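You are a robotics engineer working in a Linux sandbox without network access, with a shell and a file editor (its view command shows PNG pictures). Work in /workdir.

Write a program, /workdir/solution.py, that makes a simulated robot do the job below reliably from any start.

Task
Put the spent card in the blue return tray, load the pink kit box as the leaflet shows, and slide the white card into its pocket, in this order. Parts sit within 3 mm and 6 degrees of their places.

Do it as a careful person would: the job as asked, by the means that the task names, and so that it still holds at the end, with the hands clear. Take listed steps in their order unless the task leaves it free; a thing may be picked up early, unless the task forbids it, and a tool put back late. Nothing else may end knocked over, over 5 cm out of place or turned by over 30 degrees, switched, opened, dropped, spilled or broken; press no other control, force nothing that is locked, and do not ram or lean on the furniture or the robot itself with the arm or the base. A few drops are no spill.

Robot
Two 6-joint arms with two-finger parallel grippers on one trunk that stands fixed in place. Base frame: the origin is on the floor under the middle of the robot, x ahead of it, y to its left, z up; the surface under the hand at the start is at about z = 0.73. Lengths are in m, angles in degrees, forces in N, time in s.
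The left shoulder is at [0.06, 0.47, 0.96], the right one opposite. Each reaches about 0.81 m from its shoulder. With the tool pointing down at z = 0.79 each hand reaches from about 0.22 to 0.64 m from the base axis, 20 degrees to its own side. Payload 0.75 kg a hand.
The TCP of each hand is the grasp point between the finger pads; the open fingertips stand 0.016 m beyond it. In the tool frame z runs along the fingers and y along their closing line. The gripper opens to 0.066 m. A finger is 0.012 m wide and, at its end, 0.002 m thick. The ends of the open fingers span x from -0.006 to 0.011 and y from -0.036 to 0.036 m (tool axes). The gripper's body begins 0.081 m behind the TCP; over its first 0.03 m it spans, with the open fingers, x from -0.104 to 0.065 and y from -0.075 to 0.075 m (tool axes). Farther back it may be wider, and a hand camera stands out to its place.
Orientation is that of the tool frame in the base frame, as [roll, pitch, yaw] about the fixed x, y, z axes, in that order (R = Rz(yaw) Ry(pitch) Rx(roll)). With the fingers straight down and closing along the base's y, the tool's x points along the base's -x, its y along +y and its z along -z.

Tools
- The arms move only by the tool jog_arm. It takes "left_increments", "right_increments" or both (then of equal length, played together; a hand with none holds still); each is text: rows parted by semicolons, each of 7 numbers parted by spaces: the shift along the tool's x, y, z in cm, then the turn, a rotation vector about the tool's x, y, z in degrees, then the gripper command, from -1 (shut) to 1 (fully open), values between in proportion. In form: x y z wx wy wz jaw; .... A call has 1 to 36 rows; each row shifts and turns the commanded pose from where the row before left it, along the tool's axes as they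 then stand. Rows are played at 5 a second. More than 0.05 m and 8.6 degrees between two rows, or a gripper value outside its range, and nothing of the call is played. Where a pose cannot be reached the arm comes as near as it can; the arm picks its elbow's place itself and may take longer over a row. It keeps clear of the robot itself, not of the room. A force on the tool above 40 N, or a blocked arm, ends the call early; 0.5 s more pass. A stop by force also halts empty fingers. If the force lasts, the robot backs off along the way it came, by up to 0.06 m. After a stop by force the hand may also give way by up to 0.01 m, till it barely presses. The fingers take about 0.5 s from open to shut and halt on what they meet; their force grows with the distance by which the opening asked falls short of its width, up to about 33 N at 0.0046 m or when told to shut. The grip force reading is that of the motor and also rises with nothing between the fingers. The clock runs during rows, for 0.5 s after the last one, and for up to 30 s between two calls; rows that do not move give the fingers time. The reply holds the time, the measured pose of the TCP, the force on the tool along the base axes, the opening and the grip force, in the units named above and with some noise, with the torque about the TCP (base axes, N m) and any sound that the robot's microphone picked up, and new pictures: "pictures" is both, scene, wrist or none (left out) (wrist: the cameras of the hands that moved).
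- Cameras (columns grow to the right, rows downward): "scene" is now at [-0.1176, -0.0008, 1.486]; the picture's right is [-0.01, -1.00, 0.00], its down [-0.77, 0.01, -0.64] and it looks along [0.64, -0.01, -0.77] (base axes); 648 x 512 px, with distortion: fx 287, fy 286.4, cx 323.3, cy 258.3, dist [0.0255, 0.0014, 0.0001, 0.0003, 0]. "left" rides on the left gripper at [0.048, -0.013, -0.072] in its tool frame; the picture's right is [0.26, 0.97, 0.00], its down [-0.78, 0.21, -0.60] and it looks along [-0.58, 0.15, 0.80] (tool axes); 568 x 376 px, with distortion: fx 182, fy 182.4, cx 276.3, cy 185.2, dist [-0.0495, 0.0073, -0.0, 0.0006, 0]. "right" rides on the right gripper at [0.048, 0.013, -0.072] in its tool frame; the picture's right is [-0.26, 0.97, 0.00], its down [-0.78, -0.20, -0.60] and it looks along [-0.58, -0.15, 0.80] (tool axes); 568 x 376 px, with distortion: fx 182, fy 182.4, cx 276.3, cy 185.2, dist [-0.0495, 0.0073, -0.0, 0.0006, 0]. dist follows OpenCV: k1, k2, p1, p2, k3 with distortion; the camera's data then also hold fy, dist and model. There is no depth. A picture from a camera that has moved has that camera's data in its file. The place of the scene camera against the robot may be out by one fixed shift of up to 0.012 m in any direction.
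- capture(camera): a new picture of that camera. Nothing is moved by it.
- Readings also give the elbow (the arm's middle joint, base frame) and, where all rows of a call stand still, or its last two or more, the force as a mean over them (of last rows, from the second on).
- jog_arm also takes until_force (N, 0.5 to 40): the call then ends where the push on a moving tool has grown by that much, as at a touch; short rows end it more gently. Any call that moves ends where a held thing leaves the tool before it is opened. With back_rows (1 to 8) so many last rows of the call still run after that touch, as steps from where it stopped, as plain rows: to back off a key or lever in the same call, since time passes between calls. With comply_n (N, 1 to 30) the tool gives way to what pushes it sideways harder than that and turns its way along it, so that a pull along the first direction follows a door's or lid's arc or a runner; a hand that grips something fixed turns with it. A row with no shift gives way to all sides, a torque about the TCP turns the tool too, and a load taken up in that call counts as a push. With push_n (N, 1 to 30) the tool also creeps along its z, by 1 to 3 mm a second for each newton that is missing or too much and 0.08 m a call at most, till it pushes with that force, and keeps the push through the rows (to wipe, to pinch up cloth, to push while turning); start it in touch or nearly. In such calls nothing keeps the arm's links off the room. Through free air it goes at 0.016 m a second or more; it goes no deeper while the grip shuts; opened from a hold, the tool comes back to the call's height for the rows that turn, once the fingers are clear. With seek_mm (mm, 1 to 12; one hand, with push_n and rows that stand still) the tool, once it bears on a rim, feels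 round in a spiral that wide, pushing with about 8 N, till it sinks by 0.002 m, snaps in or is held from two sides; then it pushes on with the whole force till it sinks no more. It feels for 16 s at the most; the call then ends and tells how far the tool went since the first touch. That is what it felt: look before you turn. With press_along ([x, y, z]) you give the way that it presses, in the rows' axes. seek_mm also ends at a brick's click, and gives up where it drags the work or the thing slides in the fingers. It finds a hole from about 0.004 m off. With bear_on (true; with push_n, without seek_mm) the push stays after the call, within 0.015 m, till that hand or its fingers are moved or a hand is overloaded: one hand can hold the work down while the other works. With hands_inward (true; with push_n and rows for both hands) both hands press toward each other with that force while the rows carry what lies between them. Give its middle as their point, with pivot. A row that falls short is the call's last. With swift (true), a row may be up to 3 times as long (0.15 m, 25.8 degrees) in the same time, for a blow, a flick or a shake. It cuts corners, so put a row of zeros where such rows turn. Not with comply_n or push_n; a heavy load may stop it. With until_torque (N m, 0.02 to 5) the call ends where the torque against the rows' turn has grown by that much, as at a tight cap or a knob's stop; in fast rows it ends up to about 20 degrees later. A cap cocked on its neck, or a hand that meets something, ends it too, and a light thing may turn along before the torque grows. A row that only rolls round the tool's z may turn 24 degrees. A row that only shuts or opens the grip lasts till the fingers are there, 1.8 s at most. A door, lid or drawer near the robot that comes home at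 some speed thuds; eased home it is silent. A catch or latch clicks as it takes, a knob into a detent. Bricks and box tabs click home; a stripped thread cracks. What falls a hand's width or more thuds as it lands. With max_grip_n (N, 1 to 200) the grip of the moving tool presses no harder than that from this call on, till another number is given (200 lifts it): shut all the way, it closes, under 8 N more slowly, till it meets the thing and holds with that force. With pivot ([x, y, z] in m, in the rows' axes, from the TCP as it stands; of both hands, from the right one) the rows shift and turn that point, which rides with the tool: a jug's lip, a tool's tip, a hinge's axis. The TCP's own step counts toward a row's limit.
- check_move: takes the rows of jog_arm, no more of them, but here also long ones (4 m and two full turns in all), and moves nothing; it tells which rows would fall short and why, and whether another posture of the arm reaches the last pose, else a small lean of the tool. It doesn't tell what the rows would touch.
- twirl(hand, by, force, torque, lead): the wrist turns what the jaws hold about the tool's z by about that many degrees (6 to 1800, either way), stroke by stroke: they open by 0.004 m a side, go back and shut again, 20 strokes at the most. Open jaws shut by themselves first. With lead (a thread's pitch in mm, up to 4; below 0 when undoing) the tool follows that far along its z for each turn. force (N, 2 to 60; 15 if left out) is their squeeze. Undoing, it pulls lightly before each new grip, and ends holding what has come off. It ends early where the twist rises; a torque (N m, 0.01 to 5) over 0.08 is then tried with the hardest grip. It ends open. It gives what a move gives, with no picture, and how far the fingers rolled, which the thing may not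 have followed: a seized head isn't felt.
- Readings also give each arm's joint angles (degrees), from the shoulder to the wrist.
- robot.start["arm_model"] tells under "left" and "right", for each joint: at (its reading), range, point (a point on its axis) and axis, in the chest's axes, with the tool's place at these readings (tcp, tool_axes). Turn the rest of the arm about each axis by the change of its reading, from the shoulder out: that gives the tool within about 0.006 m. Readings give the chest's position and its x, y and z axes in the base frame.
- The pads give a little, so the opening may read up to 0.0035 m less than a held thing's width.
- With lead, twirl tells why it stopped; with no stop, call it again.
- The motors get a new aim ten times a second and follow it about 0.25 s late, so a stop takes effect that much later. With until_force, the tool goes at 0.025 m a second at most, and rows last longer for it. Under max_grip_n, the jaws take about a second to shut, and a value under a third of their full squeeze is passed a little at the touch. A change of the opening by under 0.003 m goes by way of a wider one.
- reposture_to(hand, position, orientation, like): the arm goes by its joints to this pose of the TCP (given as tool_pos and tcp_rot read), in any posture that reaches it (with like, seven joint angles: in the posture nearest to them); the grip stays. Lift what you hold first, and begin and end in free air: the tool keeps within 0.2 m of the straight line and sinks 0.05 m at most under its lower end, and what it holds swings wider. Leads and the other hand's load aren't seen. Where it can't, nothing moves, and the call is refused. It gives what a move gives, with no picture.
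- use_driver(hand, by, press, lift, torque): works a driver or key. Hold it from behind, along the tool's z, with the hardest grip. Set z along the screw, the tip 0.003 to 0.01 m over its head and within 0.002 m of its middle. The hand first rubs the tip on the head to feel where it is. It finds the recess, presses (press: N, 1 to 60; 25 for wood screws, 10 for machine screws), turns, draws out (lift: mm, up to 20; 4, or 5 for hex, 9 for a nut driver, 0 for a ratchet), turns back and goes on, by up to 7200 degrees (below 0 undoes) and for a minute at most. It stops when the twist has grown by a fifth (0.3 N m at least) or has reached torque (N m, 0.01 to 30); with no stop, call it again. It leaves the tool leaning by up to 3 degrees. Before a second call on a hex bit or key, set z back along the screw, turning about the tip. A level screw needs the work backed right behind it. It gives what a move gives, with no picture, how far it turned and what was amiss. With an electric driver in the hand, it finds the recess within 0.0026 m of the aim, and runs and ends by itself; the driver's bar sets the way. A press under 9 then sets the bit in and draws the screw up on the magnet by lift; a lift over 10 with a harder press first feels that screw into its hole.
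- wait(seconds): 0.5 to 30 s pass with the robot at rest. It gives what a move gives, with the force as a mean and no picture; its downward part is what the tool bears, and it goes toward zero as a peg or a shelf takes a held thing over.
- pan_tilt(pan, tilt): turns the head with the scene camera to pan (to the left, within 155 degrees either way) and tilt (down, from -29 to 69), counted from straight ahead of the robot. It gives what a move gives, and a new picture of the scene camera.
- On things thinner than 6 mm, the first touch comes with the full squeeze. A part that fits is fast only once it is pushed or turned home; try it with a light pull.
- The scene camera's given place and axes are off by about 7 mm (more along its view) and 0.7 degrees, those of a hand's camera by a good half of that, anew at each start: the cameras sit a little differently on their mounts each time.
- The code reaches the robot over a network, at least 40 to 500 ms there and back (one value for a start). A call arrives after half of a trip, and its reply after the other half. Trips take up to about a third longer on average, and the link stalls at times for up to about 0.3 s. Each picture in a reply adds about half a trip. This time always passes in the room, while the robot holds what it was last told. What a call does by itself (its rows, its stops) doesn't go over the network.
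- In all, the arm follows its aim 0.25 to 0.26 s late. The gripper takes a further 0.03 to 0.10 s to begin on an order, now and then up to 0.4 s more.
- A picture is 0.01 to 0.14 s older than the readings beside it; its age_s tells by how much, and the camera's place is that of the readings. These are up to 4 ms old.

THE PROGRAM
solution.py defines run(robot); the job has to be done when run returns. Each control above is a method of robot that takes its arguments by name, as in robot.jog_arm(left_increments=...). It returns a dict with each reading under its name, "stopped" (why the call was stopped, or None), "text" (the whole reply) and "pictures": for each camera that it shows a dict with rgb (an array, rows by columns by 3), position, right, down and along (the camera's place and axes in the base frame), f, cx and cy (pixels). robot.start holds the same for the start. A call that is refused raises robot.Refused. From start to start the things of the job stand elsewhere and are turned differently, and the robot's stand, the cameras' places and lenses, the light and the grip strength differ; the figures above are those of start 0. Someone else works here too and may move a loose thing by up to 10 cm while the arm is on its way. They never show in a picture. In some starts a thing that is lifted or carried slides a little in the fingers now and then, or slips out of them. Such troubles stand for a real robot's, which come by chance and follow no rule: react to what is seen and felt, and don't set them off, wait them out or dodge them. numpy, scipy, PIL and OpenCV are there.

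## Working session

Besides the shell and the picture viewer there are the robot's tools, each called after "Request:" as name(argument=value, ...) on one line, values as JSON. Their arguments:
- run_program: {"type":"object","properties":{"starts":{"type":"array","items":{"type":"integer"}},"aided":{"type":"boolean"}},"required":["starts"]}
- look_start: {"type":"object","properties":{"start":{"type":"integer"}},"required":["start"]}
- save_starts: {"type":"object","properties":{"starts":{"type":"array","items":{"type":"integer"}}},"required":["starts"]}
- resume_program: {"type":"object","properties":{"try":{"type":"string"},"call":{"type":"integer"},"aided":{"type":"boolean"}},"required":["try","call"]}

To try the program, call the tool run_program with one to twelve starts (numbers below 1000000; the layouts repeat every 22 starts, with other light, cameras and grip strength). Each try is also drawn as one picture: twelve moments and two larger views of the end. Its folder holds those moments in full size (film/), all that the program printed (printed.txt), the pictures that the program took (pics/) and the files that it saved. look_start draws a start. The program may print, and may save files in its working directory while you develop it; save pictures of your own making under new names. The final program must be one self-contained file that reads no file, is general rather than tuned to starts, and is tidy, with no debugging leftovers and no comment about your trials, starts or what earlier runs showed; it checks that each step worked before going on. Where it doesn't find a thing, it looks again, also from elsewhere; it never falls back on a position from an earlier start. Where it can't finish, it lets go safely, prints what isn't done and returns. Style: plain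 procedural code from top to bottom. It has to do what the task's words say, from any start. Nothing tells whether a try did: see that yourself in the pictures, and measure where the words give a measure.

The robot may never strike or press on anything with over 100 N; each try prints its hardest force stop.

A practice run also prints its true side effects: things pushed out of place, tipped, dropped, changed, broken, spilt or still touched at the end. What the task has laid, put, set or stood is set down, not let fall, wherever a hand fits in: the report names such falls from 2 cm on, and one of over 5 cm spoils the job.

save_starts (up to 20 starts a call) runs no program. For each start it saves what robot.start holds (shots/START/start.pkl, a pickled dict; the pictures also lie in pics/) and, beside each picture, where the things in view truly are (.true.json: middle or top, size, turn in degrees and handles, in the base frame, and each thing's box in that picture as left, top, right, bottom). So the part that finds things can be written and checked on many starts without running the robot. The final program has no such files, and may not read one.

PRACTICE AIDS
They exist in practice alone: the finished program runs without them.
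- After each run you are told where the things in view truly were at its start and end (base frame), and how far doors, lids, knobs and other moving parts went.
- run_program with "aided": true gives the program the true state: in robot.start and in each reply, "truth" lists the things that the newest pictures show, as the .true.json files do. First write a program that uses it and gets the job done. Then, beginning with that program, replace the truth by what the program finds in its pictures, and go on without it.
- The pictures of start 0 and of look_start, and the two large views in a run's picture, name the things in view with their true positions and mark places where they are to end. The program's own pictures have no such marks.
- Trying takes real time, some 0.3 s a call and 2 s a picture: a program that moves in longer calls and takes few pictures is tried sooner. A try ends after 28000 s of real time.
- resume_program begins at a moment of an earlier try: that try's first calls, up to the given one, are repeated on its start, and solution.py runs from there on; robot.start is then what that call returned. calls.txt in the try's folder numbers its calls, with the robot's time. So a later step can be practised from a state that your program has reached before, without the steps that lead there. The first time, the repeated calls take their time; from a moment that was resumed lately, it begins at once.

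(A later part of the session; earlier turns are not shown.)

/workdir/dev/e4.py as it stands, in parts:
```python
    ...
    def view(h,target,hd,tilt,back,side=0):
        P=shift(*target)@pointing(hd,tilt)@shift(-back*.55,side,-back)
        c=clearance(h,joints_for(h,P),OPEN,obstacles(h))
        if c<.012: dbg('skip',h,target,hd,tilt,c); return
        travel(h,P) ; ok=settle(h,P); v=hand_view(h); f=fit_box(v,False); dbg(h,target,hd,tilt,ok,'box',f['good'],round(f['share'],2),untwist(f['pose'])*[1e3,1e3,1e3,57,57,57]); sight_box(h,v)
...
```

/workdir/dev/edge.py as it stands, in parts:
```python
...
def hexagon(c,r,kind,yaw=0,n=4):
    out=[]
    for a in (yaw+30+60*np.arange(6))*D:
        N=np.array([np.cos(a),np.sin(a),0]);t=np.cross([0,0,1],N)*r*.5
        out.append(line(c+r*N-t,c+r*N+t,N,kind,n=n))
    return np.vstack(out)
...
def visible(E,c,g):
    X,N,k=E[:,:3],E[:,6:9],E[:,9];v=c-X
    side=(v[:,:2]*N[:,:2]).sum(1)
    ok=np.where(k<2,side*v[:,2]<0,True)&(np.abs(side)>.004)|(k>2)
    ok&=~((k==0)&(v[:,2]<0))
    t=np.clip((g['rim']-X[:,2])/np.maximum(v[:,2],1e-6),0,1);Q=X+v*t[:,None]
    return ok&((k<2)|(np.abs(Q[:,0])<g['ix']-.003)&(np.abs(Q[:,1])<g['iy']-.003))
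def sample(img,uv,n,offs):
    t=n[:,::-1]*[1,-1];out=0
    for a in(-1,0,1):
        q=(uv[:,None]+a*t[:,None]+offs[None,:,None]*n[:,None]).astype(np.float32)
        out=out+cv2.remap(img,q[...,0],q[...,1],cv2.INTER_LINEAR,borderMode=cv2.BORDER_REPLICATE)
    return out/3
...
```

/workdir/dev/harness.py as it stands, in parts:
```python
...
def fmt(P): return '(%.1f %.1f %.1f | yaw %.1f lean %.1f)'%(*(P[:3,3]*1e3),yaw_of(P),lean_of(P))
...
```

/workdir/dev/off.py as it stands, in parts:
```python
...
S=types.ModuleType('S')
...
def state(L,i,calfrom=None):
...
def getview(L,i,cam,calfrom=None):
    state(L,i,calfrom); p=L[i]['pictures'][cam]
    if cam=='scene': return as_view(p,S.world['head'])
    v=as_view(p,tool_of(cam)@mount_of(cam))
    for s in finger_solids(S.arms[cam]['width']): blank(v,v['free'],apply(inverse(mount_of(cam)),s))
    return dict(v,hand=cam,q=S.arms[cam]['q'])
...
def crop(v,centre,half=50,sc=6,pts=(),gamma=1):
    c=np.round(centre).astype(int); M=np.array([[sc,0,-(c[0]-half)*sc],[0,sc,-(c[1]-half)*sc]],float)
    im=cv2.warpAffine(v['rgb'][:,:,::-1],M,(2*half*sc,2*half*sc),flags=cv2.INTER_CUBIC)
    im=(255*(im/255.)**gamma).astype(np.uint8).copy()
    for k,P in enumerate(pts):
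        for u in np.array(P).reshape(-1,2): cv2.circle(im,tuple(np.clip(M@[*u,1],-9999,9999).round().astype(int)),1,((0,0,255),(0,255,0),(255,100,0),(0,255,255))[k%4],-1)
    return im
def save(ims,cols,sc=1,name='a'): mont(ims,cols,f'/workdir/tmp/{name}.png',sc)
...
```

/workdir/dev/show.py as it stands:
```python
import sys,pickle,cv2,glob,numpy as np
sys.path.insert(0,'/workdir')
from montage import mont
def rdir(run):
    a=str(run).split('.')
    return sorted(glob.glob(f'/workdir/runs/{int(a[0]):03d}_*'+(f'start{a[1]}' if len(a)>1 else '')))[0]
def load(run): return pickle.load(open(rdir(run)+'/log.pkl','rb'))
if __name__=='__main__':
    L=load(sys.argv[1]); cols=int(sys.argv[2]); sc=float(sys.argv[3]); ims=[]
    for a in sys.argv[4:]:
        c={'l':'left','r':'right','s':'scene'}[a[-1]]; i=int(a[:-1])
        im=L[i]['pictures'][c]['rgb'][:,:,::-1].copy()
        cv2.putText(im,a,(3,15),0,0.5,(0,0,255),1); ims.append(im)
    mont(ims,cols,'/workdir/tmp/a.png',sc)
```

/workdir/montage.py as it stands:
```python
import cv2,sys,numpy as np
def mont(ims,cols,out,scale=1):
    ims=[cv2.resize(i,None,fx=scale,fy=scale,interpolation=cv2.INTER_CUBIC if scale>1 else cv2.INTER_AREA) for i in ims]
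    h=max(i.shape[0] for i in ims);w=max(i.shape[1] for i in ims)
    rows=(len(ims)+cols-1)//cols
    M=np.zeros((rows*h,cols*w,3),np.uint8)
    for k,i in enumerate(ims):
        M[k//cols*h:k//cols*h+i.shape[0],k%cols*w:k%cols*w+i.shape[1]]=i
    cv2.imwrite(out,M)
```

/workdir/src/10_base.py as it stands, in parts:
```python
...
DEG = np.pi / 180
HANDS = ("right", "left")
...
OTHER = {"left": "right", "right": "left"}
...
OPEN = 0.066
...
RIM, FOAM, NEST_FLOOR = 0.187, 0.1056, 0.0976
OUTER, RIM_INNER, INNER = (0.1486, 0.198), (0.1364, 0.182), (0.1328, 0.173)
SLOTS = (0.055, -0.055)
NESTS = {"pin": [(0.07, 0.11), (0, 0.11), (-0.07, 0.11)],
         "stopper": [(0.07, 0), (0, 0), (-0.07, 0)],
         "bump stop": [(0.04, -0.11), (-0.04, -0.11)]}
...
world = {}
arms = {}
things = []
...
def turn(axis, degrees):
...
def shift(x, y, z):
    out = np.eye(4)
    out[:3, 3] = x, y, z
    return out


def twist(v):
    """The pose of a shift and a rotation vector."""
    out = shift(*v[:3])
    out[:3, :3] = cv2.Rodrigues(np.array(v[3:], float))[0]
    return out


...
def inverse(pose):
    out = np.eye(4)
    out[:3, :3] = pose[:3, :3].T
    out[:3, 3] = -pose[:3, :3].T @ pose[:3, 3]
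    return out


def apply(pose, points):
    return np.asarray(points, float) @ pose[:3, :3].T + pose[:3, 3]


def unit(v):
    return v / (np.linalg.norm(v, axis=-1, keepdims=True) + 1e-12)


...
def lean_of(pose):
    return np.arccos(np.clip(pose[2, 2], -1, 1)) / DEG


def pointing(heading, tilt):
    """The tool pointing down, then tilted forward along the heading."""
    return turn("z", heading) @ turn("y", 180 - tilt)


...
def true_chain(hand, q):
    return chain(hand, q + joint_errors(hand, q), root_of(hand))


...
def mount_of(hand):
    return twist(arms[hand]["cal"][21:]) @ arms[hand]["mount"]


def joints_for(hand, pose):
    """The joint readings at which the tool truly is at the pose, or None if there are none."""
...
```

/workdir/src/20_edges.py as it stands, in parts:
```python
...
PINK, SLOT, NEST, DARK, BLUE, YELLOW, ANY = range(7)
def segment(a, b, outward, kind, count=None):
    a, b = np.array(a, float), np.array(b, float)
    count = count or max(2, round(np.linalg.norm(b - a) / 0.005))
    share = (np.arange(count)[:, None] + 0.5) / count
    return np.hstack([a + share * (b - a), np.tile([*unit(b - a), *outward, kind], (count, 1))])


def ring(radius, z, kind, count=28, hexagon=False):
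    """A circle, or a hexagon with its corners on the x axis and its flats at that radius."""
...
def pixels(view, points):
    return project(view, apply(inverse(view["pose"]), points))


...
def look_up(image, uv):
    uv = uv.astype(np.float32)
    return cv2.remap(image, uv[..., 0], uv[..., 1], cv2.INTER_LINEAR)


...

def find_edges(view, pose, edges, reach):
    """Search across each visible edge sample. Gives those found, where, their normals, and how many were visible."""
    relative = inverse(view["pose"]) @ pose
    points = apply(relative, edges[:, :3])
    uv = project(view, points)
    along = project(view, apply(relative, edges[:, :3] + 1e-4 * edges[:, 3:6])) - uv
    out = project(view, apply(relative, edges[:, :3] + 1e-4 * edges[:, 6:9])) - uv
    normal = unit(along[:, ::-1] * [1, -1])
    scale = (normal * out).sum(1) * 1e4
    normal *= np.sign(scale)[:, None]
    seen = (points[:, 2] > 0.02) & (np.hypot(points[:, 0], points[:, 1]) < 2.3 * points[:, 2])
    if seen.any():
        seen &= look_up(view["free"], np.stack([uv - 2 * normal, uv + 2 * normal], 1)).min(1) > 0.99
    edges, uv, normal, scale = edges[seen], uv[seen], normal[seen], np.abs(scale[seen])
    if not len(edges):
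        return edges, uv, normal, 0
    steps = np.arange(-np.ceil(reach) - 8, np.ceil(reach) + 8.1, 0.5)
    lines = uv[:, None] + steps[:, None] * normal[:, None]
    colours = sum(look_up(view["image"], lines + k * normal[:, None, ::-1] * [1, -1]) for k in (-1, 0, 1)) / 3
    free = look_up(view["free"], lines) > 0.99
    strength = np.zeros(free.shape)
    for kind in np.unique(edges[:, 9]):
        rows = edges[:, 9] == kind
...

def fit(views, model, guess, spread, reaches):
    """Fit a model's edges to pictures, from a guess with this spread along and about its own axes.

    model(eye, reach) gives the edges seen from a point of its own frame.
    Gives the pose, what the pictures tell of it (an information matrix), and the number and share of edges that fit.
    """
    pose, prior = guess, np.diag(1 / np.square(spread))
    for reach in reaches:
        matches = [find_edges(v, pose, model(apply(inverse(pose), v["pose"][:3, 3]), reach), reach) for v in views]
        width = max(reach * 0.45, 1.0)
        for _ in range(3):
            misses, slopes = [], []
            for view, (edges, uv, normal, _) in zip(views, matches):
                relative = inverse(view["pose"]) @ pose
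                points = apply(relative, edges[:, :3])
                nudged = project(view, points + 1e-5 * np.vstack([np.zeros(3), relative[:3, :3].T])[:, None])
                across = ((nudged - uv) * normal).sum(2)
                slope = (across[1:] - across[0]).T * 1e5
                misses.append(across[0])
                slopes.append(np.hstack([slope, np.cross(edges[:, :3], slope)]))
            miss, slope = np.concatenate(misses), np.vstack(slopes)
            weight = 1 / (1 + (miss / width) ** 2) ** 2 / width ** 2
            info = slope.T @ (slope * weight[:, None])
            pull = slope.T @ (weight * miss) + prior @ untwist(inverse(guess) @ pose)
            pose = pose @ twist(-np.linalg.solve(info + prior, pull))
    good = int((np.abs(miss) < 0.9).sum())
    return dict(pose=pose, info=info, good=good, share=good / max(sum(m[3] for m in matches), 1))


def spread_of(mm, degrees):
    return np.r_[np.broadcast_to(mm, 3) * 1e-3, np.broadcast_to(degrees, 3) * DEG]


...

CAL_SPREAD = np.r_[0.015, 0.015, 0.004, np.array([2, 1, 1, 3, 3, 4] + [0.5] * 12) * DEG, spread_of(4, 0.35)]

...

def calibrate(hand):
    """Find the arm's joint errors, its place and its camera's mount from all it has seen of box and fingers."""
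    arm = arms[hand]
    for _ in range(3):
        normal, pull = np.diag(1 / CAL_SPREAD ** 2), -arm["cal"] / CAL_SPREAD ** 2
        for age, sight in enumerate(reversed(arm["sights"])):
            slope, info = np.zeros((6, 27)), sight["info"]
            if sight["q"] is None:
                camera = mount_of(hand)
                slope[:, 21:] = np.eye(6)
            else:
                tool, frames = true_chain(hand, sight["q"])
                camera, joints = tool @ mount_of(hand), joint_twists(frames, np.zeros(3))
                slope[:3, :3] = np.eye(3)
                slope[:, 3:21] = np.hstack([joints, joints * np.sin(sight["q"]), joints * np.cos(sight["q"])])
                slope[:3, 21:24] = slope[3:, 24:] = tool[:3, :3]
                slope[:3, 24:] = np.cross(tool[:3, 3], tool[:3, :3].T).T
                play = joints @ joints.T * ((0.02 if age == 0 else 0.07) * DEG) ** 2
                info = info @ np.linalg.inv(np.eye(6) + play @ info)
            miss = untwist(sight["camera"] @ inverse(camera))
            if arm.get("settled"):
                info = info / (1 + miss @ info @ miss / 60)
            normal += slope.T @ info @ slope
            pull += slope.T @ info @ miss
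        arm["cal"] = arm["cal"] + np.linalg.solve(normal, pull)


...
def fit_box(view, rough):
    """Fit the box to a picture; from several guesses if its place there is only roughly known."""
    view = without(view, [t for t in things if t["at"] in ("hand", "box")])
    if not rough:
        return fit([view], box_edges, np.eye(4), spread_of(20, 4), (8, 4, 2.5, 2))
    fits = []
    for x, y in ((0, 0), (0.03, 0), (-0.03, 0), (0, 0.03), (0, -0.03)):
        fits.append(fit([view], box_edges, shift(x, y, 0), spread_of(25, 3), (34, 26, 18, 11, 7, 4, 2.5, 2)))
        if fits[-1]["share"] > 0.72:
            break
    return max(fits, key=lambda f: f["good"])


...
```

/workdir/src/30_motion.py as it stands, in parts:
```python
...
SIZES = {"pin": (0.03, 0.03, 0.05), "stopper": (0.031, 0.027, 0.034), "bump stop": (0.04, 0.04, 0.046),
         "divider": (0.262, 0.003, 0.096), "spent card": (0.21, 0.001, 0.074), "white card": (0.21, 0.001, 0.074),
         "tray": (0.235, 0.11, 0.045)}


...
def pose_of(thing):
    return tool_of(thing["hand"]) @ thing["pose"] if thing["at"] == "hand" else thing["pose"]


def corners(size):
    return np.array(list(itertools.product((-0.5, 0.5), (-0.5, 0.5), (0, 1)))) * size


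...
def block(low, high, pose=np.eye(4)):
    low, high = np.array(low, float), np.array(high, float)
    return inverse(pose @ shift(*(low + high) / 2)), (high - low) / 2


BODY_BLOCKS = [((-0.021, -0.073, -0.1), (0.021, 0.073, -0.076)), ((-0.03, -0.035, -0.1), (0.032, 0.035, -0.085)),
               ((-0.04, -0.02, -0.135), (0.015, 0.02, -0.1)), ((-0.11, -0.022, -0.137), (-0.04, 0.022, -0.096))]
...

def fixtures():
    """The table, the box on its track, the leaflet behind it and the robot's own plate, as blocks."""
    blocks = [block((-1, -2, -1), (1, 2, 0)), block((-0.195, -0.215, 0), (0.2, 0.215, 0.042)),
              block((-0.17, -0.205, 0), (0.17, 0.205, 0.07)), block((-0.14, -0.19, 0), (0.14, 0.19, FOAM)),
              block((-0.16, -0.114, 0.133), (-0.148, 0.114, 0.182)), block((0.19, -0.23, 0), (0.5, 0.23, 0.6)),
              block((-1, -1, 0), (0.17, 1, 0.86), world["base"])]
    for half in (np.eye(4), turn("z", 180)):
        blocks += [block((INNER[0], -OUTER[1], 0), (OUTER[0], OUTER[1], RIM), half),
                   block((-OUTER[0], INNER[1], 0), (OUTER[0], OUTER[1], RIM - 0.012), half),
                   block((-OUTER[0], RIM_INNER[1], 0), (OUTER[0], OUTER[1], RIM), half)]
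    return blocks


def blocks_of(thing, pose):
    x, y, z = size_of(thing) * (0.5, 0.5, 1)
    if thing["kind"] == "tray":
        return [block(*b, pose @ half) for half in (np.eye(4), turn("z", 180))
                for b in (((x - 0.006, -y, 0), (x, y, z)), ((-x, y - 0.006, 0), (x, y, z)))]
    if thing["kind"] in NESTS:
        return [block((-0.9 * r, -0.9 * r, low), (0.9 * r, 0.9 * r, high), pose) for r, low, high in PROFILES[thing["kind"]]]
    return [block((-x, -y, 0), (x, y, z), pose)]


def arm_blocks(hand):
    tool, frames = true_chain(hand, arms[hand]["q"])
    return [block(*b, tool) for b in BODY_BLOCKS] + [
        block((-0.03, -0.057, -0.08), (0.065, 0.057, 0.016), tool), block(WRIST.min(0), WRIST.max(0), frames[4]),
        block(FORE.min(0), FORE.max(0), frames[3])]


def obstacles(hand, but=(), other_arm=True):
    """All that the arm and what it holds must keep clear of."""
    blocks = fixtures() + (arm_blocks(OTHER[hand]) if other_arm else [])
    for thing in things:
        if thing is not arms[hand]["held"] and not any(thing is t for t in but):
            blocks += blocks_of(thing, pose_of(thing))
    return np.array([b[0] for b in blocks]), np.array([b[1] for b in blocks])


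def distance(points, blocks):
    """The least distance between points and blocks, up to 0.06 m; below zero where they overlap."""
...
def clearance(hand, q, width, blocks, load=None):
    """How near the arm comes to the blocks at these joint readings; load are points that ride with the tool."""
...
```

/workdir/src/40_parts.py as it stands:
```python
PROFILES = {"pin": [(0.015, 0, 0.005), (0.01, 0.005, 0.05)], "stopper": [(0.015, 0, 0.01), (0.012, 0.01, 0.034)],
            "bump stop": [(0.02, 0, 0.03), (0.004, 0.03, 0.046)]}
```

```bash
cd /workdir && head -c 400 shots/3/pics/000_scene.true.json; echo; cat > dev/layouts.py <<'E'
import json,glob,numpy as np
def layout(s):
    best={}
    for f in sorted(glob.glob(f'/workdir/shots/{s}/pics/*.true.json')):
        d=json.load(open(f)); T=[v for v in d.values() if isinstance(v,list)][0] if isinstance(d,dict) else d
        for t in T:
            best.setdefault((t['name'],tuple(t.get('centre',t.get('top')))),t)
    out={}
    for t in best.values(): out.setdefault(t['name'],[]).append(t)
    return out
if __name__=='__main__':
    for s in range(22):
        T=layout(s); print(s,[len(T.get(n,[])) for n in ('flanged pin','hex stopper','bump stop','divider','order card')],[n for n in T if n not in('flanged pin','hex stopper','bump stop','divider','order card','spent card','kit box','picking tray','return tray','blue return tray')], T['spent card'][0]['centre'], T['picking tray'][0]['centre'],T['picking tray'][0]['yaw'])
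    print({n:T[n] for n in T if 'stand' in n or 'rack' in n})
E
python3 dev/layouts.py
```

```text
{"time_s": 0.0, "things": [{"name": "spent card", "centre": [0.368, 0.05, 0.907], "size": [0.21, 0.001, 0.074], "yaw": -90.0, "tilt": 2, "foot_top_z": [0.87, 0.944], "box": [240, 261, 312, 283]}, {"name": "blue return tray", "top": [0.701, -0.317, 0.733], "size": [0.223, 0.098], "yaw": -85.0}, {"name": "divider", "centre": [0.603, 0.435, 0.786], "size": [0.003, 0.262, 0.096], "yaw": -93.0, "tilt":
0 [3, 3, 2, 2, 1] ['slotted stand'] [0.418, 0.0, 0.907] [0.47, -0.365, 0.735] -90.0
1 [3, 3, 2, 2, 1] [] [0.368, 0.05, 0.907] [0.42, -0.315, 0.735] -90.0
2 [3, 3, 2, 2, 1] ['scrap tray'] [0.418, -0.05, 0.907] [0.47, -0.415, 0.735] -90.0
3 [3, 3, 2, 2, 1] [] [0.368, 0.05, 0.907] [0.425, -0.328, 0.735] -93.0
4 [3, 3, 2, 2, 1] [] [0.418, 0.0, 0.907] [0.47, -0.365, 0.735] -90.0
5 [3, 3, 2, 2, 1] ['slotted stand'] [0.418, 0.05, 0.907] [0.47, -0.315, 0.735] -90.0
6 [3, 3, 2, 2, 1] ['scrap tray'] [0.368, -0.05, 0.907] [0.42, -0.415, 0.735] -90.0
7 [3, 3, 2, 2, 1] ['slotted stand'] [0.368, 0.05, 0.907] [0.42, -0.315, 0.735] -90.0Traceback (most recent call last):
  File "/workdir/dev/layouts.py", line 13, in <module>
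    T=layout(s); print(s,[len(T.get(n,[])) for n in ('flanged pin','hex stopper','bump stop','divider','order card')],[n for n in T if n not in('flanged pin','hex stopper','bump stop','divider','order card','spent card','kit box','picking tray','return tray','blue return tray')], T['spent card'][0]['centre'], T['picking tray'][0]['centre'],T['picking tray'][0]['yaw'])
                                                                                                                                                                                                                                                                                                                       ~^^^^^^^^^^^^^^^^
KeyError: 'picking tray'
```

```bash
cd /workdir && python3 - <<'E'
import sys; sys.path.insert(0,'dev')
from layouts import layout
T=layout(0); print(T['slotted stand'],T['divider'],T['order card'])
for s in range(22):
    T=layout(s); print(s,[len(T.get(n,[])) for n in ('flanged pin','hex stopper','bump stop','divider','order card','blue return tray')],end='; ')
E
rm src/40_parts.py
python3 - <<'E'
import re
p='/workdir/src/30_motion.py'; s=open(p).read()
s=s.replace('''         "tray": (0.235, 0.11, 0.045)}
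''','''         "tray": (0.235, 0.11, 0.045), "stand": (0.15, 0.17, 0.03)}
# The parts are stacks of round pieces: radius, foot, top. A stopper's first piece is a hexagon.
PIECES = {"pin": [(0.015, 0, 0.007), (0.01, 0.007, 0.05)], "stopper": [(0.0135, 0, 0.01), (0.012, 0.01, 0.034)],
          "bump stop": [(0.02, 0, 0.03), (0.004, 0.03, 0.046)]}
''').replace('PROFILES','PIECES')
open(p,'w').write(s)
E
cat > src/50_grasps.py <<'E'
# ---------------------------------------------------------------- choosing grasps

PAD = np.array([0.003, 0, 0.008])
BACK = 0.045
# Where each kind is gripped: along it, how high, its width there, and what speaks against that place.
HOLDS = {"pin": [(0, 0.039, 0.02, 0)], "stopper": [(0, 0.025, 0.024, 0)],
         "bump stop": [(0, 0.021, 0.04, 0), (0, 0.0425, 0.008, 3)],
         "divider": [(-x, 0.084, 0.003, 40 * x) for x in (0, 0.03, 0.055, 0.075, 0.095)],
         "spent card": [(-x, 0.064, 0.001, 25 * x) for x in (0, 0.03, 0.06)],
         "white card": [(-x, 0.064, 0.001, 25 * x) for x in (0, 0.03, 0.06)]}
TILTS = (0, 8, 16, 24, 32, 39, 46, 53, 59, 64, -16, -32)
SYMMETRY = {"pin": 10, "bump stop": 10, "stopper": 60, "divider": 180, "spent card": 180, "white card": 180}
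NO_GOOD = -100


def grasps_of(kind):
    """All the ways to hold that kind, each with the thing's pose in the tool's frame."""
    grasps = []
    for hand, (x, z, width, cost), tilt in itertools.product(HANDS, HOLDS[kind], TILTS):
        if kind in NESTS or 0 <= tilt <= 46:
            for spin in range(0, 60, 10) if kind == "stopper" else (0,):
                tool = turn("z", spin) @ shift(x, 0, z) @ pointing(0, tilt) @ shift(*-PAD)
                grasps.append(dict(hand=hand, kind=kind, pose=inverse(tool), width=width,
                                   cost=cost + (tilt / 40) ** 2 + (tilt < 0)))
    return grasps


def opening_for(grasp):
    return min(grasp["width"] + 0.018, OPEN)


def comfort(q):
    """How well the arm can steer in this posture: zero at best."""
    a = np.abs(q) / DEG
    return -(max(32 - a[2], 0) / 10 + max(28 - a[4], 0) / 6 + max(a[4] - 100, 0) / 10 + (a[3] / 110) ** 2 + (a[5] / 130) ** 2)


def best_tool(grasp, place, blocks):
    """The best tool pose that has the thing at the place, and its merit. The way up and the way back count too."""
    hand, held, found = grasp["hand"], inverse(grasp["pose"]), []
    lying = lean_of(place["pose"]) > 45
    step = SYMMETRY[grasp["kind"]]
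    for spin in range(0, 360, step):
        tool = place["pose"] @ turn("z", spin) @ held
        if lying and abs(tool[2, 1]) > 0.1:
            continue
        q = joints_for(hand, tool)
        if q is not None:
            found.append((comfort(q), spin, tool, q))
    best = NO_GOOD, None
    for ease, _, tool, q in sorted(found, reverse=True):
        if ease <= best[0]:
            break
        others = [joints_for(hand, p) for p in (shift(0, 0, place["lift"]) @ tool, tool @ shift(0, 0, -BACK))]
        if any(other is None for other in others):
            continue
        gap = 0.012
        for posture in [q] + others:
            if gap > 0.001:
                gap = min(gap, clearance(hand, posture, opening_for(grasp), blocks))
        merit = min(ease, comfort(others[0])) - ((0.012 - gap) * 300) ** 2
        if gap > 0.001 and merit > best[0]:
            best = merit, tool
    return best


def spot(x, y, lift=0.02):
    return dict(pose=shift(x, y, 0), lift=lift, at="table")


def spots_for(thing):
    """Where a thing may change hands or be gripped anew: free places on the table, or the air for plates."""
    if thing["kind"] not in NESTS:
        return [dict(pose=world["base"] @ shift(0.36, 0, 1.0) @ turn("z", 90), lift=0, at="air")]
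    others = [t["pose"][:2, 3] for t in things if t is not thing and t["at"] == "table"]
    places = [(-0.232, y) for y in (0, 0.06, -0.06, 0.12, -0.12, -0.18, -0.26)] + [(-0.215, y) for y in (-0.33, -0.42, -0.5)]
    return [spot(*p) for p in places if all(np.linalg.norm(p - other) > 0.06 for other in others)]


def plan(thing, goal):
    """The best first leg of the thing's way to the goal: merit, grasp, tool pose to take it at, and where it goes."""
    blocks = obstacles(None, [thing])
    grasps = sorted(grasps_of(thing["kind"]), key=lambda g: g["cost"])
    places = [dict(pose=thing["pose"], lift=lift_of(thing)), goal] + spots_for(thing)
    memo = {}

    def tool_at(g, p):
        if (g, p) not in memo:
            memo[g, p] = best_tool(grasps[g], places[p], blocks)
        return memo[g, p]

    def leg(a, b, least):
        best = least, None
        for g, grasp in enumerate(grasps):
            if -grasp["cost"] > best[0] and tool_at(g, a)[0] - grasp["cost"] > best[0]:
                merit = tool_at(g, a)[0] + tool_at(g, b)[0] - grasp["cost"]
                if merit > best[0]:
                    best = merit, g
        return best

    merit, g = leg(1, 0, NO_GOOD / 2)
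    best = merit, g, 1
    for p in range(2, len(places)):
        second, g2 = leg(1, p, best[0] + DETOUR)
        if g2 is not None:
            first, g = leg(0, p, best[0] + DETOUR - second)
            if g is not None:
                best = first + second - DETOUR, g, p
                #DBG world['g2'] = grasps[g2]
    merit, g, p = best
    return (merit, None, None, None) if g is None else (merit, grasps[g], tool_at(g, 0)[1], places[p])


DETOUR = 5


def lift_of(thing):
    return {"divider": 0.03, "white card": 0.03, "spent card": 0.055}.get(thing["kind"], 0.02)
E
python3 - <<'E'
p='/workdir/src/30_motion.py'; s=open(p).read()
s=s.replace('''def obstacles(hand, but=(), other_arm=True):
    """All that the arm and what it holds must keep clear of."""
    blocks = fixtures() + (arm_blocks(OTHER[hand]) if other_arm else [])
    for thing in things:
        if thing is not arms[hand]["held"] and not any(thing is t for t in but):''','''def obstacles(hand, but=()):
    """All that an arm and what it holds must keep clear of; with no hand named, all but the arms."""
    blocks = fixtures() + (arm_blocks(OTHER[hand]) if hand else [])
    for thing in things:
        if not (hand and thing is arms[hand]["held"]) and not any(thing is t for t in but):''')
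open(p,'w').write(s)
E
cat > dev/feas.py <<'E'
import sys,time; sys.path.insert(0,'/workdir/dev')
from off import *
from layouts import layout
def setup(s):
    T=layout(s); B=np.array(T['spent card'][0]['centre'])*[1,1,0]+[.152,0,.73]
    L=load(7) if 'L7' not in globals() else L7; globals()['L7']=L
    state(L,62); S.world['base']=shift(*-B)
    for h in HANDS: S.arms[h]['cal'][:]=0
    S.things.clear()
    names={'flanged pin':'pin','hex stopper':'stopper','bump stop':'bump stop','divider':'divider','order card':'white card','spent card':'spent card'}
    for n,k in names.items():
        for t in T[n]:
            S.things.append(dict(kind=k,at='table',pose=shift(*(np.r_[t['centre'][:2],t['foot_top_z'][0]]-B))@turn('z',t['yaw']+(90 if k in('divider','stopper') else 0))))
    t=T['blue return tray'][0];S.things.append(dict(kind='tray',at='table',pose=shift(*(np.r_[t['top'][:2],.73]-B))@turn('z',t['yaw'])))
    return B
def tilt(g): return int(round(np.arctan2(-g['pose'][0,2],-g['pose'][2,2])/DEG))
def desc(g): return '%s%d%s'%(g['hand'][0].upper(),tilt(g),'s' if g['width']==.008 else '' if g['kind'] in NESTS else '@%d'%(1e3*apply(inverse(g['pose']),PAD)[0]))
if __name__=='__main__':
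  for s in [int(a) for a in sys.argv[1:]] or range(22):
    B=setup(s); t0=time.time(); out=[]
    S.things[:]=[t for t in S.things if t['kind']!='spent card']
    goals=[(k,dict(pose=shift(*p,NEST_FLOOR),lift=.02)) for k in NESTS for p in NESTS[k]]+[('divider',dict(pose=shift(0,y,.088),lift=.11)) for y in SLOTS[::-1]]+[('white card',dict(pose=shift(-.153,0,.14)@turn('z',90),lift=.055))]
    for k,goal in goals:
        c=[(plan(t,goal),t,S.world.get('g2')) for t in S.things if t['kind']==k and t['at']=='table']
        (m,g,tool,pl),t,g2=max(c,key=lambda a:a[0][0])
        out.append('FAIL' if g is None else '%s%s(%.0f)'%(desc(g),'' if pl is goal else '>'+desc(g2),-m))
        t.update(at='box',pose=goal['pose'])
    print(s,B[:2],' '.join(out),'%.0fs'%(time.time()-t0),flush=True)
E
(python3 dev/feas.py 0 1 2 3 4 5 6 7 8 9 10 > tmp/f1 2>&1 &  python3 dev/feas.py 11 12 13 14 15 16 17 18 19 20 21 > tmp/f2 2>&1; wait); cat tmp/f1 tmp/f2
```

```text
[{'name': 'slotted stand', 'centre': [0.478, 0.379, 0.745], 'size': [0.15, 0.17, 0.03], 'yaw': -94.0, 'tilt': 0, 'foot_top_z': [0.73, 0.76], 'box': [353, 141, 388, 175]}] [{'name': 'divider', 'centre': [0.482, 0.429, 0.786], 'size': [0.003, 0.262, 0.096], 'yaw': -94.0, 'tilt': 0, 'foot_top_z': [0.738, 0.834], 'box': [374, 141, 477, 249]}, {'name': 'divider', 'centre': [0.478, 0.379, 0.786], 'size': [0.003, 0.262, 0.096], 'yaw': -94.0, 'tilt': 0, 'foot_top_z': [0.738, 0.834], 'box': [363, 133, 456, 236]}] [{'name': 'order card', 'centre': [0.474, 0.329, 0.775], 'size': [0.21, 0.001, 0.074], 'yaw': -4.0, 'tilt': 1, 'foot_top_z': [0.738, 0.812], 'box': [362, 137, 412, 188]}]
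0 [3, 3, 2, 2, 1, 1]; 1 [3, 3, 2, 2, 1, 1]; 2 [3, 3, 2, 2, 1, 1]; 3 [3, 3, 2, 2, 1, 1]; 4 [3, 3, 2, 2, 1, 1]; 5 [3, 3, 2, 2, 1, 1]; 6 [3, 3, 2, 2, 1, 1]; 7 [3, 3, 2, 2, 1, 1]; 8 [3, 3, 2, 2, 1, 1]; 9 [3, 3, 2, 2, 1, 1]; 10 [3, 3, 2, 2, 1, 1]; 11 [3, 3, 2, 2, 1, 1]; 12 [3, 3, 2, 2, 1, 1]; 13 [3, 3, 2, 2, 1, 1]; 14 [3, 3, 2, 2, 1, 1]; 15 [3, 3, 2, 2, 1, 1]; 16 [3, 3, 2, 2, 1, 1]; 17 [3, 3, 2, 2, 1, 1]; 18 [3, 3, 2, 2, 1, 1]; 19 [3, 3, 2, 2, 1, 1]; 20 [3, 3, 2, 2, 1, 1]; 21 [3, 3, 2, 2, 1, 1]; 0 [0.57 0.  ] R16>L32(6) R0>L24(6) R0>L0(6) R53(5) R32(4) R-32>R16(16) R24s(5) R8s(4) L16@-30>R46@0(8) L24@-75(6) L16@0(2) 19s
1 [0.52 0.05] L46(3) R0>L0(6) R0>L0(6) R46(5) R32(4) R-32(5) R24s(5) L32s(5) L46@0(6) L24@0(1) L0@0(1) 23s
2 [ 0.57 -0.05] R0>L39(14) R46(3) R-32(5) R39(4) R24(4) R8(2) R16s(4) R0s(3) L24@0>R32@0(6) L39@-75(7) L24@-30(3) 12s
3 [0.52 0.05] R0>L24(6) R0>L0(6) R0>L0(6) R46(5) R32(4) L32(6) R24s(4) R8s(3) L24@-94(7) L24@0(1) L0@0(1) 23s
4 [0.57 0.  ] R0>L32(7) R0>L24(6) R39>L0(8) R53(6) L32(3) R-16(6) R24s(4) R8s(3) L24@0>R46@0(7) L24@-75(5) L16@0(2) 16s
5 [0.57 0.05] L32(1) R0>L16(6) R0>L0(6) L39(4) R46(5) R32>L-16(11) R32s(4) R16s(3) L39@-75(7) L32@0(2) L8@0(2) 18s
6 [ 0.52 -0.05] R53(3) R39(3) R32(3) R32(4) R16(3) R0(3) R8s(3) R0s(3) L24@0>R24@0(6) L24@-94(5) L24@0(3) 17s
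7 [0.52 0.05] R0>L16(6) R0>L16(6) R0>L0(6) L39(4) R32(4) R-32(5) R24s(4) R8s(4) L46@0(5) L16@0(1) L0@0(1) 23s
8 [ 0.52 -0.05] L32(3) R39(2) R24(2) R32(4) R16(3) R0(2) R8s(3) R-32s(15) L24@0>R24@0(6) L46@0(3) L24@0(3) 27s
9 [0.52 0.05] R0>L16(6) R0>L16(6) R-32>L0(7) R46(5) R32(4) R-32(5) R24s(4) R8s(4) L46@0(4) L16@0(1) L0@0(1) 27s
10 [0.52 0.  ] R0>L24(6) R46(3) R0>L0(6) R39(5) R24(3) R16(3) R16s(3) R0s(3) L24@0>R32@0(7) L24@-29(3) L8@0(1) 15s
11 [0.52 0.05] R0>L16(6) R0>L16(6) R-32>L16(8) R46(5) R32(4) L32(11) R24s(4) R8s(3) L39@-30(8) L16@0(1) L0@0(1) 34s
12 [0.57 0.  ] R0>L32(6) R0>L24(6) R39>L0(10) R53(5) R32(4) L-16(13) R24s(4) R8s(3) L24@0>R46@0(9) L46@0(6) L16@0(2) 19s
13 [0.57 0.  ] L32(1) R0>L24(6) R-16>L0(8) R53(5) R32(4) R16(5) R24s(4) R8s(3) L24@0>R46@0(8) L32@-29(4) L16@0(2) 13s
14 [0.57 0.  ] L32(1) L32(2) R0>L0(6) R53(5) R32(4) R39(9) R24s(4) R8s(4) L24@0>R46@0(8) L46@0(5) L16@0(2) 12s
15 [0.57 0.  ] R0>L32(6) R0>L24(7) R39>L0(9) R53(5) R32(4) R16(5) R24s(5) R8s(4) L24@0>R46@0(8) L24@-75(4) L16@0(2) 17s
16 [0.52 0.1 ] L32(1) R16>L16(5) R0>L0(6) L24(3) R46(5) R0>L0(9) R32s(5) R-16s(8) L32@0(1) L8@0(0) L0@0(1) 34s
17 [0.57 0.  ] R0>L32(6) R0>L24(6) R0>L0(6) R53(5) R32(4) R39(11) R24s(4) R24s(4) L24@0>R46@0(8) L24@-75(6) L16@0(2) 15s
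18 [0.62 0.05] R16>L46(9) R0>L32(6) R24>L0(7) R0>L53(10) L39(6) R24>L24(12) FAIL R24s(5) L46@-95(18) L46@0(3) L16@0(2) 16s
19 [0.62 0.  ] FAIL R16>L32(6) R32>L8(8) FAIL R46(5) FAIL R32s(6) R16s(3) L24@0>R39@-75(10) L32@-94(6) FAIL 9s
20 [0.52 0.05] R0>L16(6) R0>L0(6) R0>L0(6) R46(5) R32(4) R-32(5) R24s(4) R8s(3) L24@-94(8) L16@0(1) L0@0(1) 20s
21 [0.57 0.  ] L32(5) R0>L24(6) R0>L0(6) R53(5) R32(4) R16(5) R24s(4) R8s(3) L24@0>R46@0(8) L32@-29(3) L16@0(2) 13s
```

```bash
cd /workdir && python3 - <<'E'
p='/workdir/src/20_edges.py'; s=open(p).read()
s=s.replace('''    """Fit a model's edges to pictures, from a guess with this spread along and about its own axes.
''','''    """Fit a model's edges to pictures, from a guess with this spread (columns of shifts and turns in its own axes).
''')
s=s.replace("pose, prior = guess, np.diag(1 / np.square(spread))","pose, prior = guess, np.linalg.inv(spread @ spread.T)")
s=s.replace('''def spread_of(mm, degrees):
    return np.r_[np.broadcast_to(mm, 3) * 1e-3, np.broadcast_to(degrees, 3) * DEG]
''','''def spread_of(mm, degrees, frame=np.eye(4)):
    """A spread along and about the axes of a frame, which is given in the model's own frame."""
    axes = frame[:3, :3]
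    carried = np.block([[axes, np.cross(frame[:3, 3], axes.T).T], [np.zeros((3, 3)), axes]])
    return carried * np.r_[np.broadcast_to(mm, 3) * 1e-3, np.broadcast_to(degrees, 3) * DEG]
''')
s=s.replace("spread_of(4, 0.35)]","[0.004] * 3, [0.35 * DEG] * 3]")
s=s.replace('''[t for t in things if t["at"] in ("hand", "box")]''','''[t for t in things if t["at"] != "table"]''')
s=s.replace('''def find_edges(view, pose, edges, reach):
    """Search across each visible edge sample. Gives those found, where, their normals, and how many were visible."""
    relative''','''def drawn(view, pose, edges):
    """The edge samples that fall in the picture, with their pixels, outward normals and pixels per metre across."""
    relative''')
s=s.replace('''    edges, uv, normal, scale = edges[seen], uv[seen], normal[seen], np.abs(scale[seen])
    if not len(edges):''','''    return edges[seen], uv[seen], normal[seen], np.abs(scale[seen])


def find_edges(view, pose, edges, reach):
    """Search across each visible edge sample. Gives those found, where, their normals, and how many were visible."""
    edges, uv, normal, scale = drawn(view, pose, edges)
    if not len(edges):''')
s=s.replace('''    return dict(pose=pose, info=info, good=good, share=good / max(sum(m[3] for m in matches), 1))''','''    return dict(pose=pose, info=info, good=good, share=good / max(sum(m[3] for m in matches), 1))''')
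s=s.replace('''        calibrate(hand)
        view["pose"] = true_chain(hand, view["q"])[0] @ mount_of(hand)
''','''        calibrate(hand)
        #DBG before = view["pose"]
        view["pose"] = true_chain(hand, view["q"])[0] @ mount_of(hand)
        #DBG tip = apply(inverse(mount_of(hand)), PAD); seen = apply(arms[hand]["sights"][-1]["camera"], tip); world['res'] = (found["good"], round(found["share"], 2), (apply(before, tip) - seen) * 1e3, (apply(view["pose"], tip) - seen) * 1e3)
    #DBG else: world['res'] = ('nobox', found["good"], round(found["share"], 2))
''')
open(p,'w').write(s)
p='/workdir/src/30_motion.py'; s=open(p).read()
s=s.replace('''BODY_BLOCKS = [((-0.021, -0.073, -0.1), (0.021, 0.073, -0.076)),''','''BODY_BLOCKS = [((-0.02, -0.074, -0.1), (0.02, 0.074, -0.08)),''')
s=s.replace('''"stand": (0.15, 0.17, 0.03)''','''"stand": (0.17, 0.15, 0.03)''')
open(p,'w').write(s)
E
cat > src/40_find.py <<'E'
# ---------------------------------------------------------------- finding things

# The circles that show on each part: radius and height, a little inside the chamfered corners.
CIRCLES = {"pin": [(0.0148, 0.0003), (0.0148, 0.0067), (0.0096, 0.0496)],
           "stopper": [(0.0135, 0.0002), (0.0135, 0.01), (0.0117, 0.0337)],
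           "bump stop": [(0.0198, 0.0003), (0.0195, 0.0297), (0.0037, 0.0457)]}
FLATS = np.array([(np.cos(a * DEG), np.sin(a * DEG)) for a in (30, 90, 150)])
DICE = np.random.default_rng(0)


def within_part(kind, points):
    inside = False
    for k, (radius, low, high) in enumerate(PIECES[kind]):
        flat = points[..., :2]
        out = np.abs(flat @ FLATS.T).max(-1) if (kind, k) == ("stopper", 0) else np.linalg.norm(flat, axis=-1)
        inside = inside | ((out < radius - 0.0005) & (points[..., 2] > low + 0.0005) & (points[..., 2] < high - 0.0005))
    return inside


def part_edges(kind, eye):
    edges = [ring(radius, z, ANY, 12 if radius < 0.005 else 36, kind == "stopper" and z < 0.02) for radius, z in CIRCLES[kind]]
    for k, (radius, low, high) in enumerate(PIECES[kind]):
        if (kind, k) == ("stopper", 0):
            radius, angles = radius / np.cos(30 * DEG), np.arange(6) * 60 * DEG
        elif np.hypot(eye[0], eye[1]) > 1.5 * radius:
            angles = np.arctan2(eye[1], eye[0]) + np.array([1, -1]) * np.arccos(radius / np.hypot(eye[0], eye[1]))
        else:
            continue
        slant = np.hypot(eye[0], eye[1]) / np.linalg.norm(eye)
        for c, s in zip(np.cos(angles), np.sin(angles)):
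            edges.append(segment((radius * c, radius * s, low + 0.001), (radius * c, radius * s, high - 0.001),
                                 (c, s, 0), ANY, int((high - low) * slant / 0.0025) + 1))
    edges = np.vstack(edges)
    rays = edges[:, :3] + np.geomspace(0.0015, 0.045, 12)[:, None, None] * unit(eye - edges[:, :3])
    return edges[~within_part(kind, rays).any(0)]


def block_edges(size, eye, kind):
    """The outline of a block as seen from a point."""
    half, middle, edges = np.array(size) / 2, np.array([0, 0, size[2] / 2]), []
    for along, first, second in ((0, 1, 2), (1, 2, 0), (2, 0, 1)):
        for s, t in itertools.product((1, -1), (1, -1)):
            facing = [sign * (eye - middle)[axis] > half[axis] for sign, axis in ((s, first), (t, second))]
            if facing[0] != facing[1] and half[along] > 0.005:
                out = np.eye(3)[first] * s + np.eye(3)[second] * t
                end = np.eye(3)[along] * (half[along] - 0.004)
                edges.append(segment(middle + out * half - end, middle + out * half + end, out, kind))
    return np.vstack(edges)


def hidden(points, eye, blocks):
    """Which points lie behind one of the blocks."""
    frames, halves = blocks
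    start = frames[:, :3, :3] @ points.T + frames[:, :3, 3:]
    way = (frames[:, :3, :3] @ eye + frames[:, :3, 3])[:, :, None] - start + 1e-9
    a, b = (-halves[:, :, None] - start) / way, (halves[:, :, None] - start) / way
    return (np.maximum(np.minimum(a, b).max(1), 0) < np.minimum(np.maximum(a, b).min(1), 1)).any(0)


def screens(but=None):
    """The blocks that may hide a thing from a camera."""
    blocks = [block((-0.14, -0.19, 0), (0.14, 0.19, FOAM - 0.002)), block((-0.158, -0.112, 0.137), (-0.155, 0.112, 0.152))]
    blocks += [block((-0.158, y - 0.014, 0.137), (-0.155, y + 0.014, 0.178)) for y in (0.098, -0.098)] + box_walls()
    for thing in things:
        if thing is not but:
            blocks += blocks_of(thing, pose_of(thing))
    return stacked(blocks)


def model_of(kind, pose, blocks=None):
    """The edges of that kind of thing that show from a point, when it is near the pose."""
    def model(eye, reach=None):
        if kind in NESTS:
            edges = part_edges(kind, eye)
        else:
            edges = block_edges(SIZES[kind], eye, BLUE if kind == "tray" else ANY)
        return edges if blocks is None else edges[~hidden(apply(pose, edges[:, :3]), apply(pose, eye), blocks)]
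    return model


def edge_field(view, blur):
    """For each pixel, how clear an edge is there and which way it runs, as a vector of twice its angle."""
    if ("field", blur) not in view:
        image = cv2.GaussianBlur(view["image"], (0, 0), 0.7)
        light = cv2.GaussianBlur(image.mean(2), (0, 0), 2)[..., None] + 15
        across, down = (cv2.Sobel(image, -1, dx, 1 - dx, scale=1 / 8) / light for dx in (1, 0))
        xx, yy, xy = (across * across).mean(2), (down * down).mean(2), (across * down).mean(2)
        field = np.dstack([xx - yy, 2 * xy]) * (cv2.erode(view["free"], np.ones((3, 3))) / (xx + yy + 0.022 ** 2))[..., None]
        view["field", blur] = cv2.GaussianBlur(field, (0, 0), blur) if blur else field
    return view["field", blur]


def agreement(view, pose, model, moves, blur=0):
    """For each small move of the model, the sum of how well its edges lie on the picture's; and their number."""
    edges, _, normal, _ = drawn(view, pose, model(apply(inverse(pose), view["pose"][:3, 3])))
    if not len(edges):
        return np.zeros(len(moves)), 0
    swing = np.cross(moves[:, None, 3:], edges[:, :3])
    points = edges[:, :3] + moves[:, None, :3] + swing + np.cross(moves[:, None, 3:], swing) / 2
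    field = look_up(edge_field(view, blur), pixels(view, apply(pose, points)))
    doubled = np.column_stack([normal[:, 0] ** 2 - normal[:, 1] ** 2, 2 * normal[:, 0] * normal[:, 1]])
    return (field * doubled).sum((1, 2)), len(edges)


def match(views, kind, guess, spread, blocks=None, draws=1200):
    """Search around the guess for the pose that suits the pictures best, and refine it."""
    model, tries = model_of(kind, guess, blocks), np.zeros((1, 6))
    for width, blur in ((1.0, 2.0), (0.3, 1.0), (0.1, 0)):
        tries = np.vstack([tries, tries[DICE.integers(len(tries), size=draws)] + DICE.normal(size=(draws, 6)) * width])
        sums = [agreement(view, guess, model, tries @ spread.T, blur) for view in views]
        merit = sum(s for s, _ in sums) / max(sum(n for _, n in sums), 1) - 0.004 * np.square(tries).sum(1)
        tries = tries[np.argsort(-merit)[:12]]
    found = fit(views, model, guess, spread, (3, 2, 2), guess @ twist(spread @ tries[0]))
    sums = [agreement(view, found["pose"], model_of(kind, found["pose"], blocks), np.zeros((1, 6))) for view in views]
    seen = sum(n for _, n in sums)
    return dict(found, seen=seen, clear=float(sum(s[0] for s, _ in sums)) / max(seen, 25))
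E
python3 - <<'E'
p='/workdir/src/20_edges.py'; s=open(p).read()
s=s.replace("def fit(views, model, guess, spread, reaches):","def fit(views, model, guess, spread, reaches, start=None):")
s=s.replace("pose, prior = guess, np.linalg.inv(spread @ spread.T)","pose, prior = guess if start is None else start, np.linalg.inv(spread @ spread.T)")
open(p,'w').write(s)
p='/workdir/src/30_motion.py'; s=open(p).read()
a=s.index('def fixtures'); b=s.index('def blocks_of')
s=s[:a]+'''def stacked(blocks):
    return np.array([b[0] for b in blocks]), np.array([b[1] for b in blocks])


def box_walls():
    return [block(*b, half) for half in (np.eye(4), turn("z", 180)) for b in (
        ((INNER[0], -OUTER[1], 0), (OUTER[0], OUTER[1], RIM)), ((-OUTER[0], RIM_INNER[1], 0), (OUTER[0], OUTER[1], RIM)),
        ((-OUTER[0], INNER[1], 0), (OUTER[0], OUTER[1], RIM - 0.012)))]


def fixtures():
    """The table, the box on its track, the leaflet behind it and the robot's own plate, as blocks."""
    return box_walls() + [
        block((-1, -2, -1), (1, 2, 0)), block((-0.195, -0.215, 0), (0.2, 0.215, 0.042)),
        block((-0.17, -0.205, 0), (0.17, 0.205, 0.07)), block((-0.14, -0.19, 0), (0.14, 0.19, FOAM)),
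        block((-0.16, -0.114, 0.133), (-0.148, 0.114, 0.182)), block((0.19, -0.23, 0), (0.5, 0.23, 0.6)),
        block((-1, -1, 0), (0.17, 1, 0.86), world["base"])]


'''+s[b:]
s=s.replace('''    return np.array([b[0] for b in blocks]), np.array([b[1] for b in blocks])


def distance''','''    return stacked(blocks)


def distance''')
open(p,'w').write(s)
E
cat > dev/t1.py <<'E'
import sys,time; sys.path.insert(0,'/workdir/dev')
from off import *
L=load(7); ims=[]
for i in (36,42,44,48):
    v=getview(L,i,'right',63)
    for t in list(S.things):
        if t['kind'] in NESTS or t['kind']=='tray':
            g=t['pose']@turn('z',30*(t['kind']=='stopper'))@shift(.004,-.003,0); t0=time.time()
            f=match([v],t['kind'],g,spread_of((6,6,.5),(.1,.1,8 if t['kind']=='stopper' else 3 if t['kind']=='tray' else .1)),screens(t))
            if f['seen']<15: continue
            print(i,t['kind'],fmt(inverse(t['pose'])@f['pose']),f['good'],f['seen'],'%.2f %.2f  %.2fs'%(f['share'],f['clear'],time.time()-t0))
            e=drawn(v,f['pose'],model_of(t['kind'],f['pose'],screens(t))(apply(inverse(f['pose']),v['pose'][:3,3])))[1]
            ims.append(crop(v,e.mean(0),*((40,5) if t['kind']!='tray' else (200,1)),[e]))
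save(ims,4)
E
python3 dev/t1.py
```

```text
36 pin (-3.6 4.6 0.1 | yaw 0.0 lean 0.0) 18 28 0.64 0.66  0.27s
36 pin (1.3 -0.3 0.2 | yaw 0.0 lean 0.0) 83 94 0.88 0.77  0.19s
36 bump stop (-1.0 1.9 0.1 | yaw 0.0 lean 0.0) 33 35 0.94 0.92  0.08s
36 bump stop (0.0 2.0 0.0 | yaw 0.0 lean 0.0) 68 88 0.77 0.67  0.16s
36 tray (0.1 5.1 -1.0 | yaw 0.1 lean 0.1) 83 90 0.92 0.96  0.19s
42 pin (2.4 0.3 0.1 | yaw 0.0 lean 0.0) 72 90 0.80 0.65  0.31s
42 bump stop (-2.4 2.7 0.0 | yaw 0.0 lean 0.0) 65 78 0.88 0.78  0.18s
42 bump stop (-1.4 1.7 -0.0 | yaw -0.0 lean 0.0) 53 76 0.70 0.67  0.15s
42 tray (-1.7 5.7 -0.2 | yaw -0.2 lean 0.0) 43 44 0.98 0.90  0.13s
44 stopper (1.5 -0.8 0.0 | yaw 31.3 lean 0.0) 84 98 0.86 0.74  0.39s
48 tray (-1.3 3.7 -0.9 | yaw 0.1 lean 0.0) 73 116 0.63 0.92  0.42s
```

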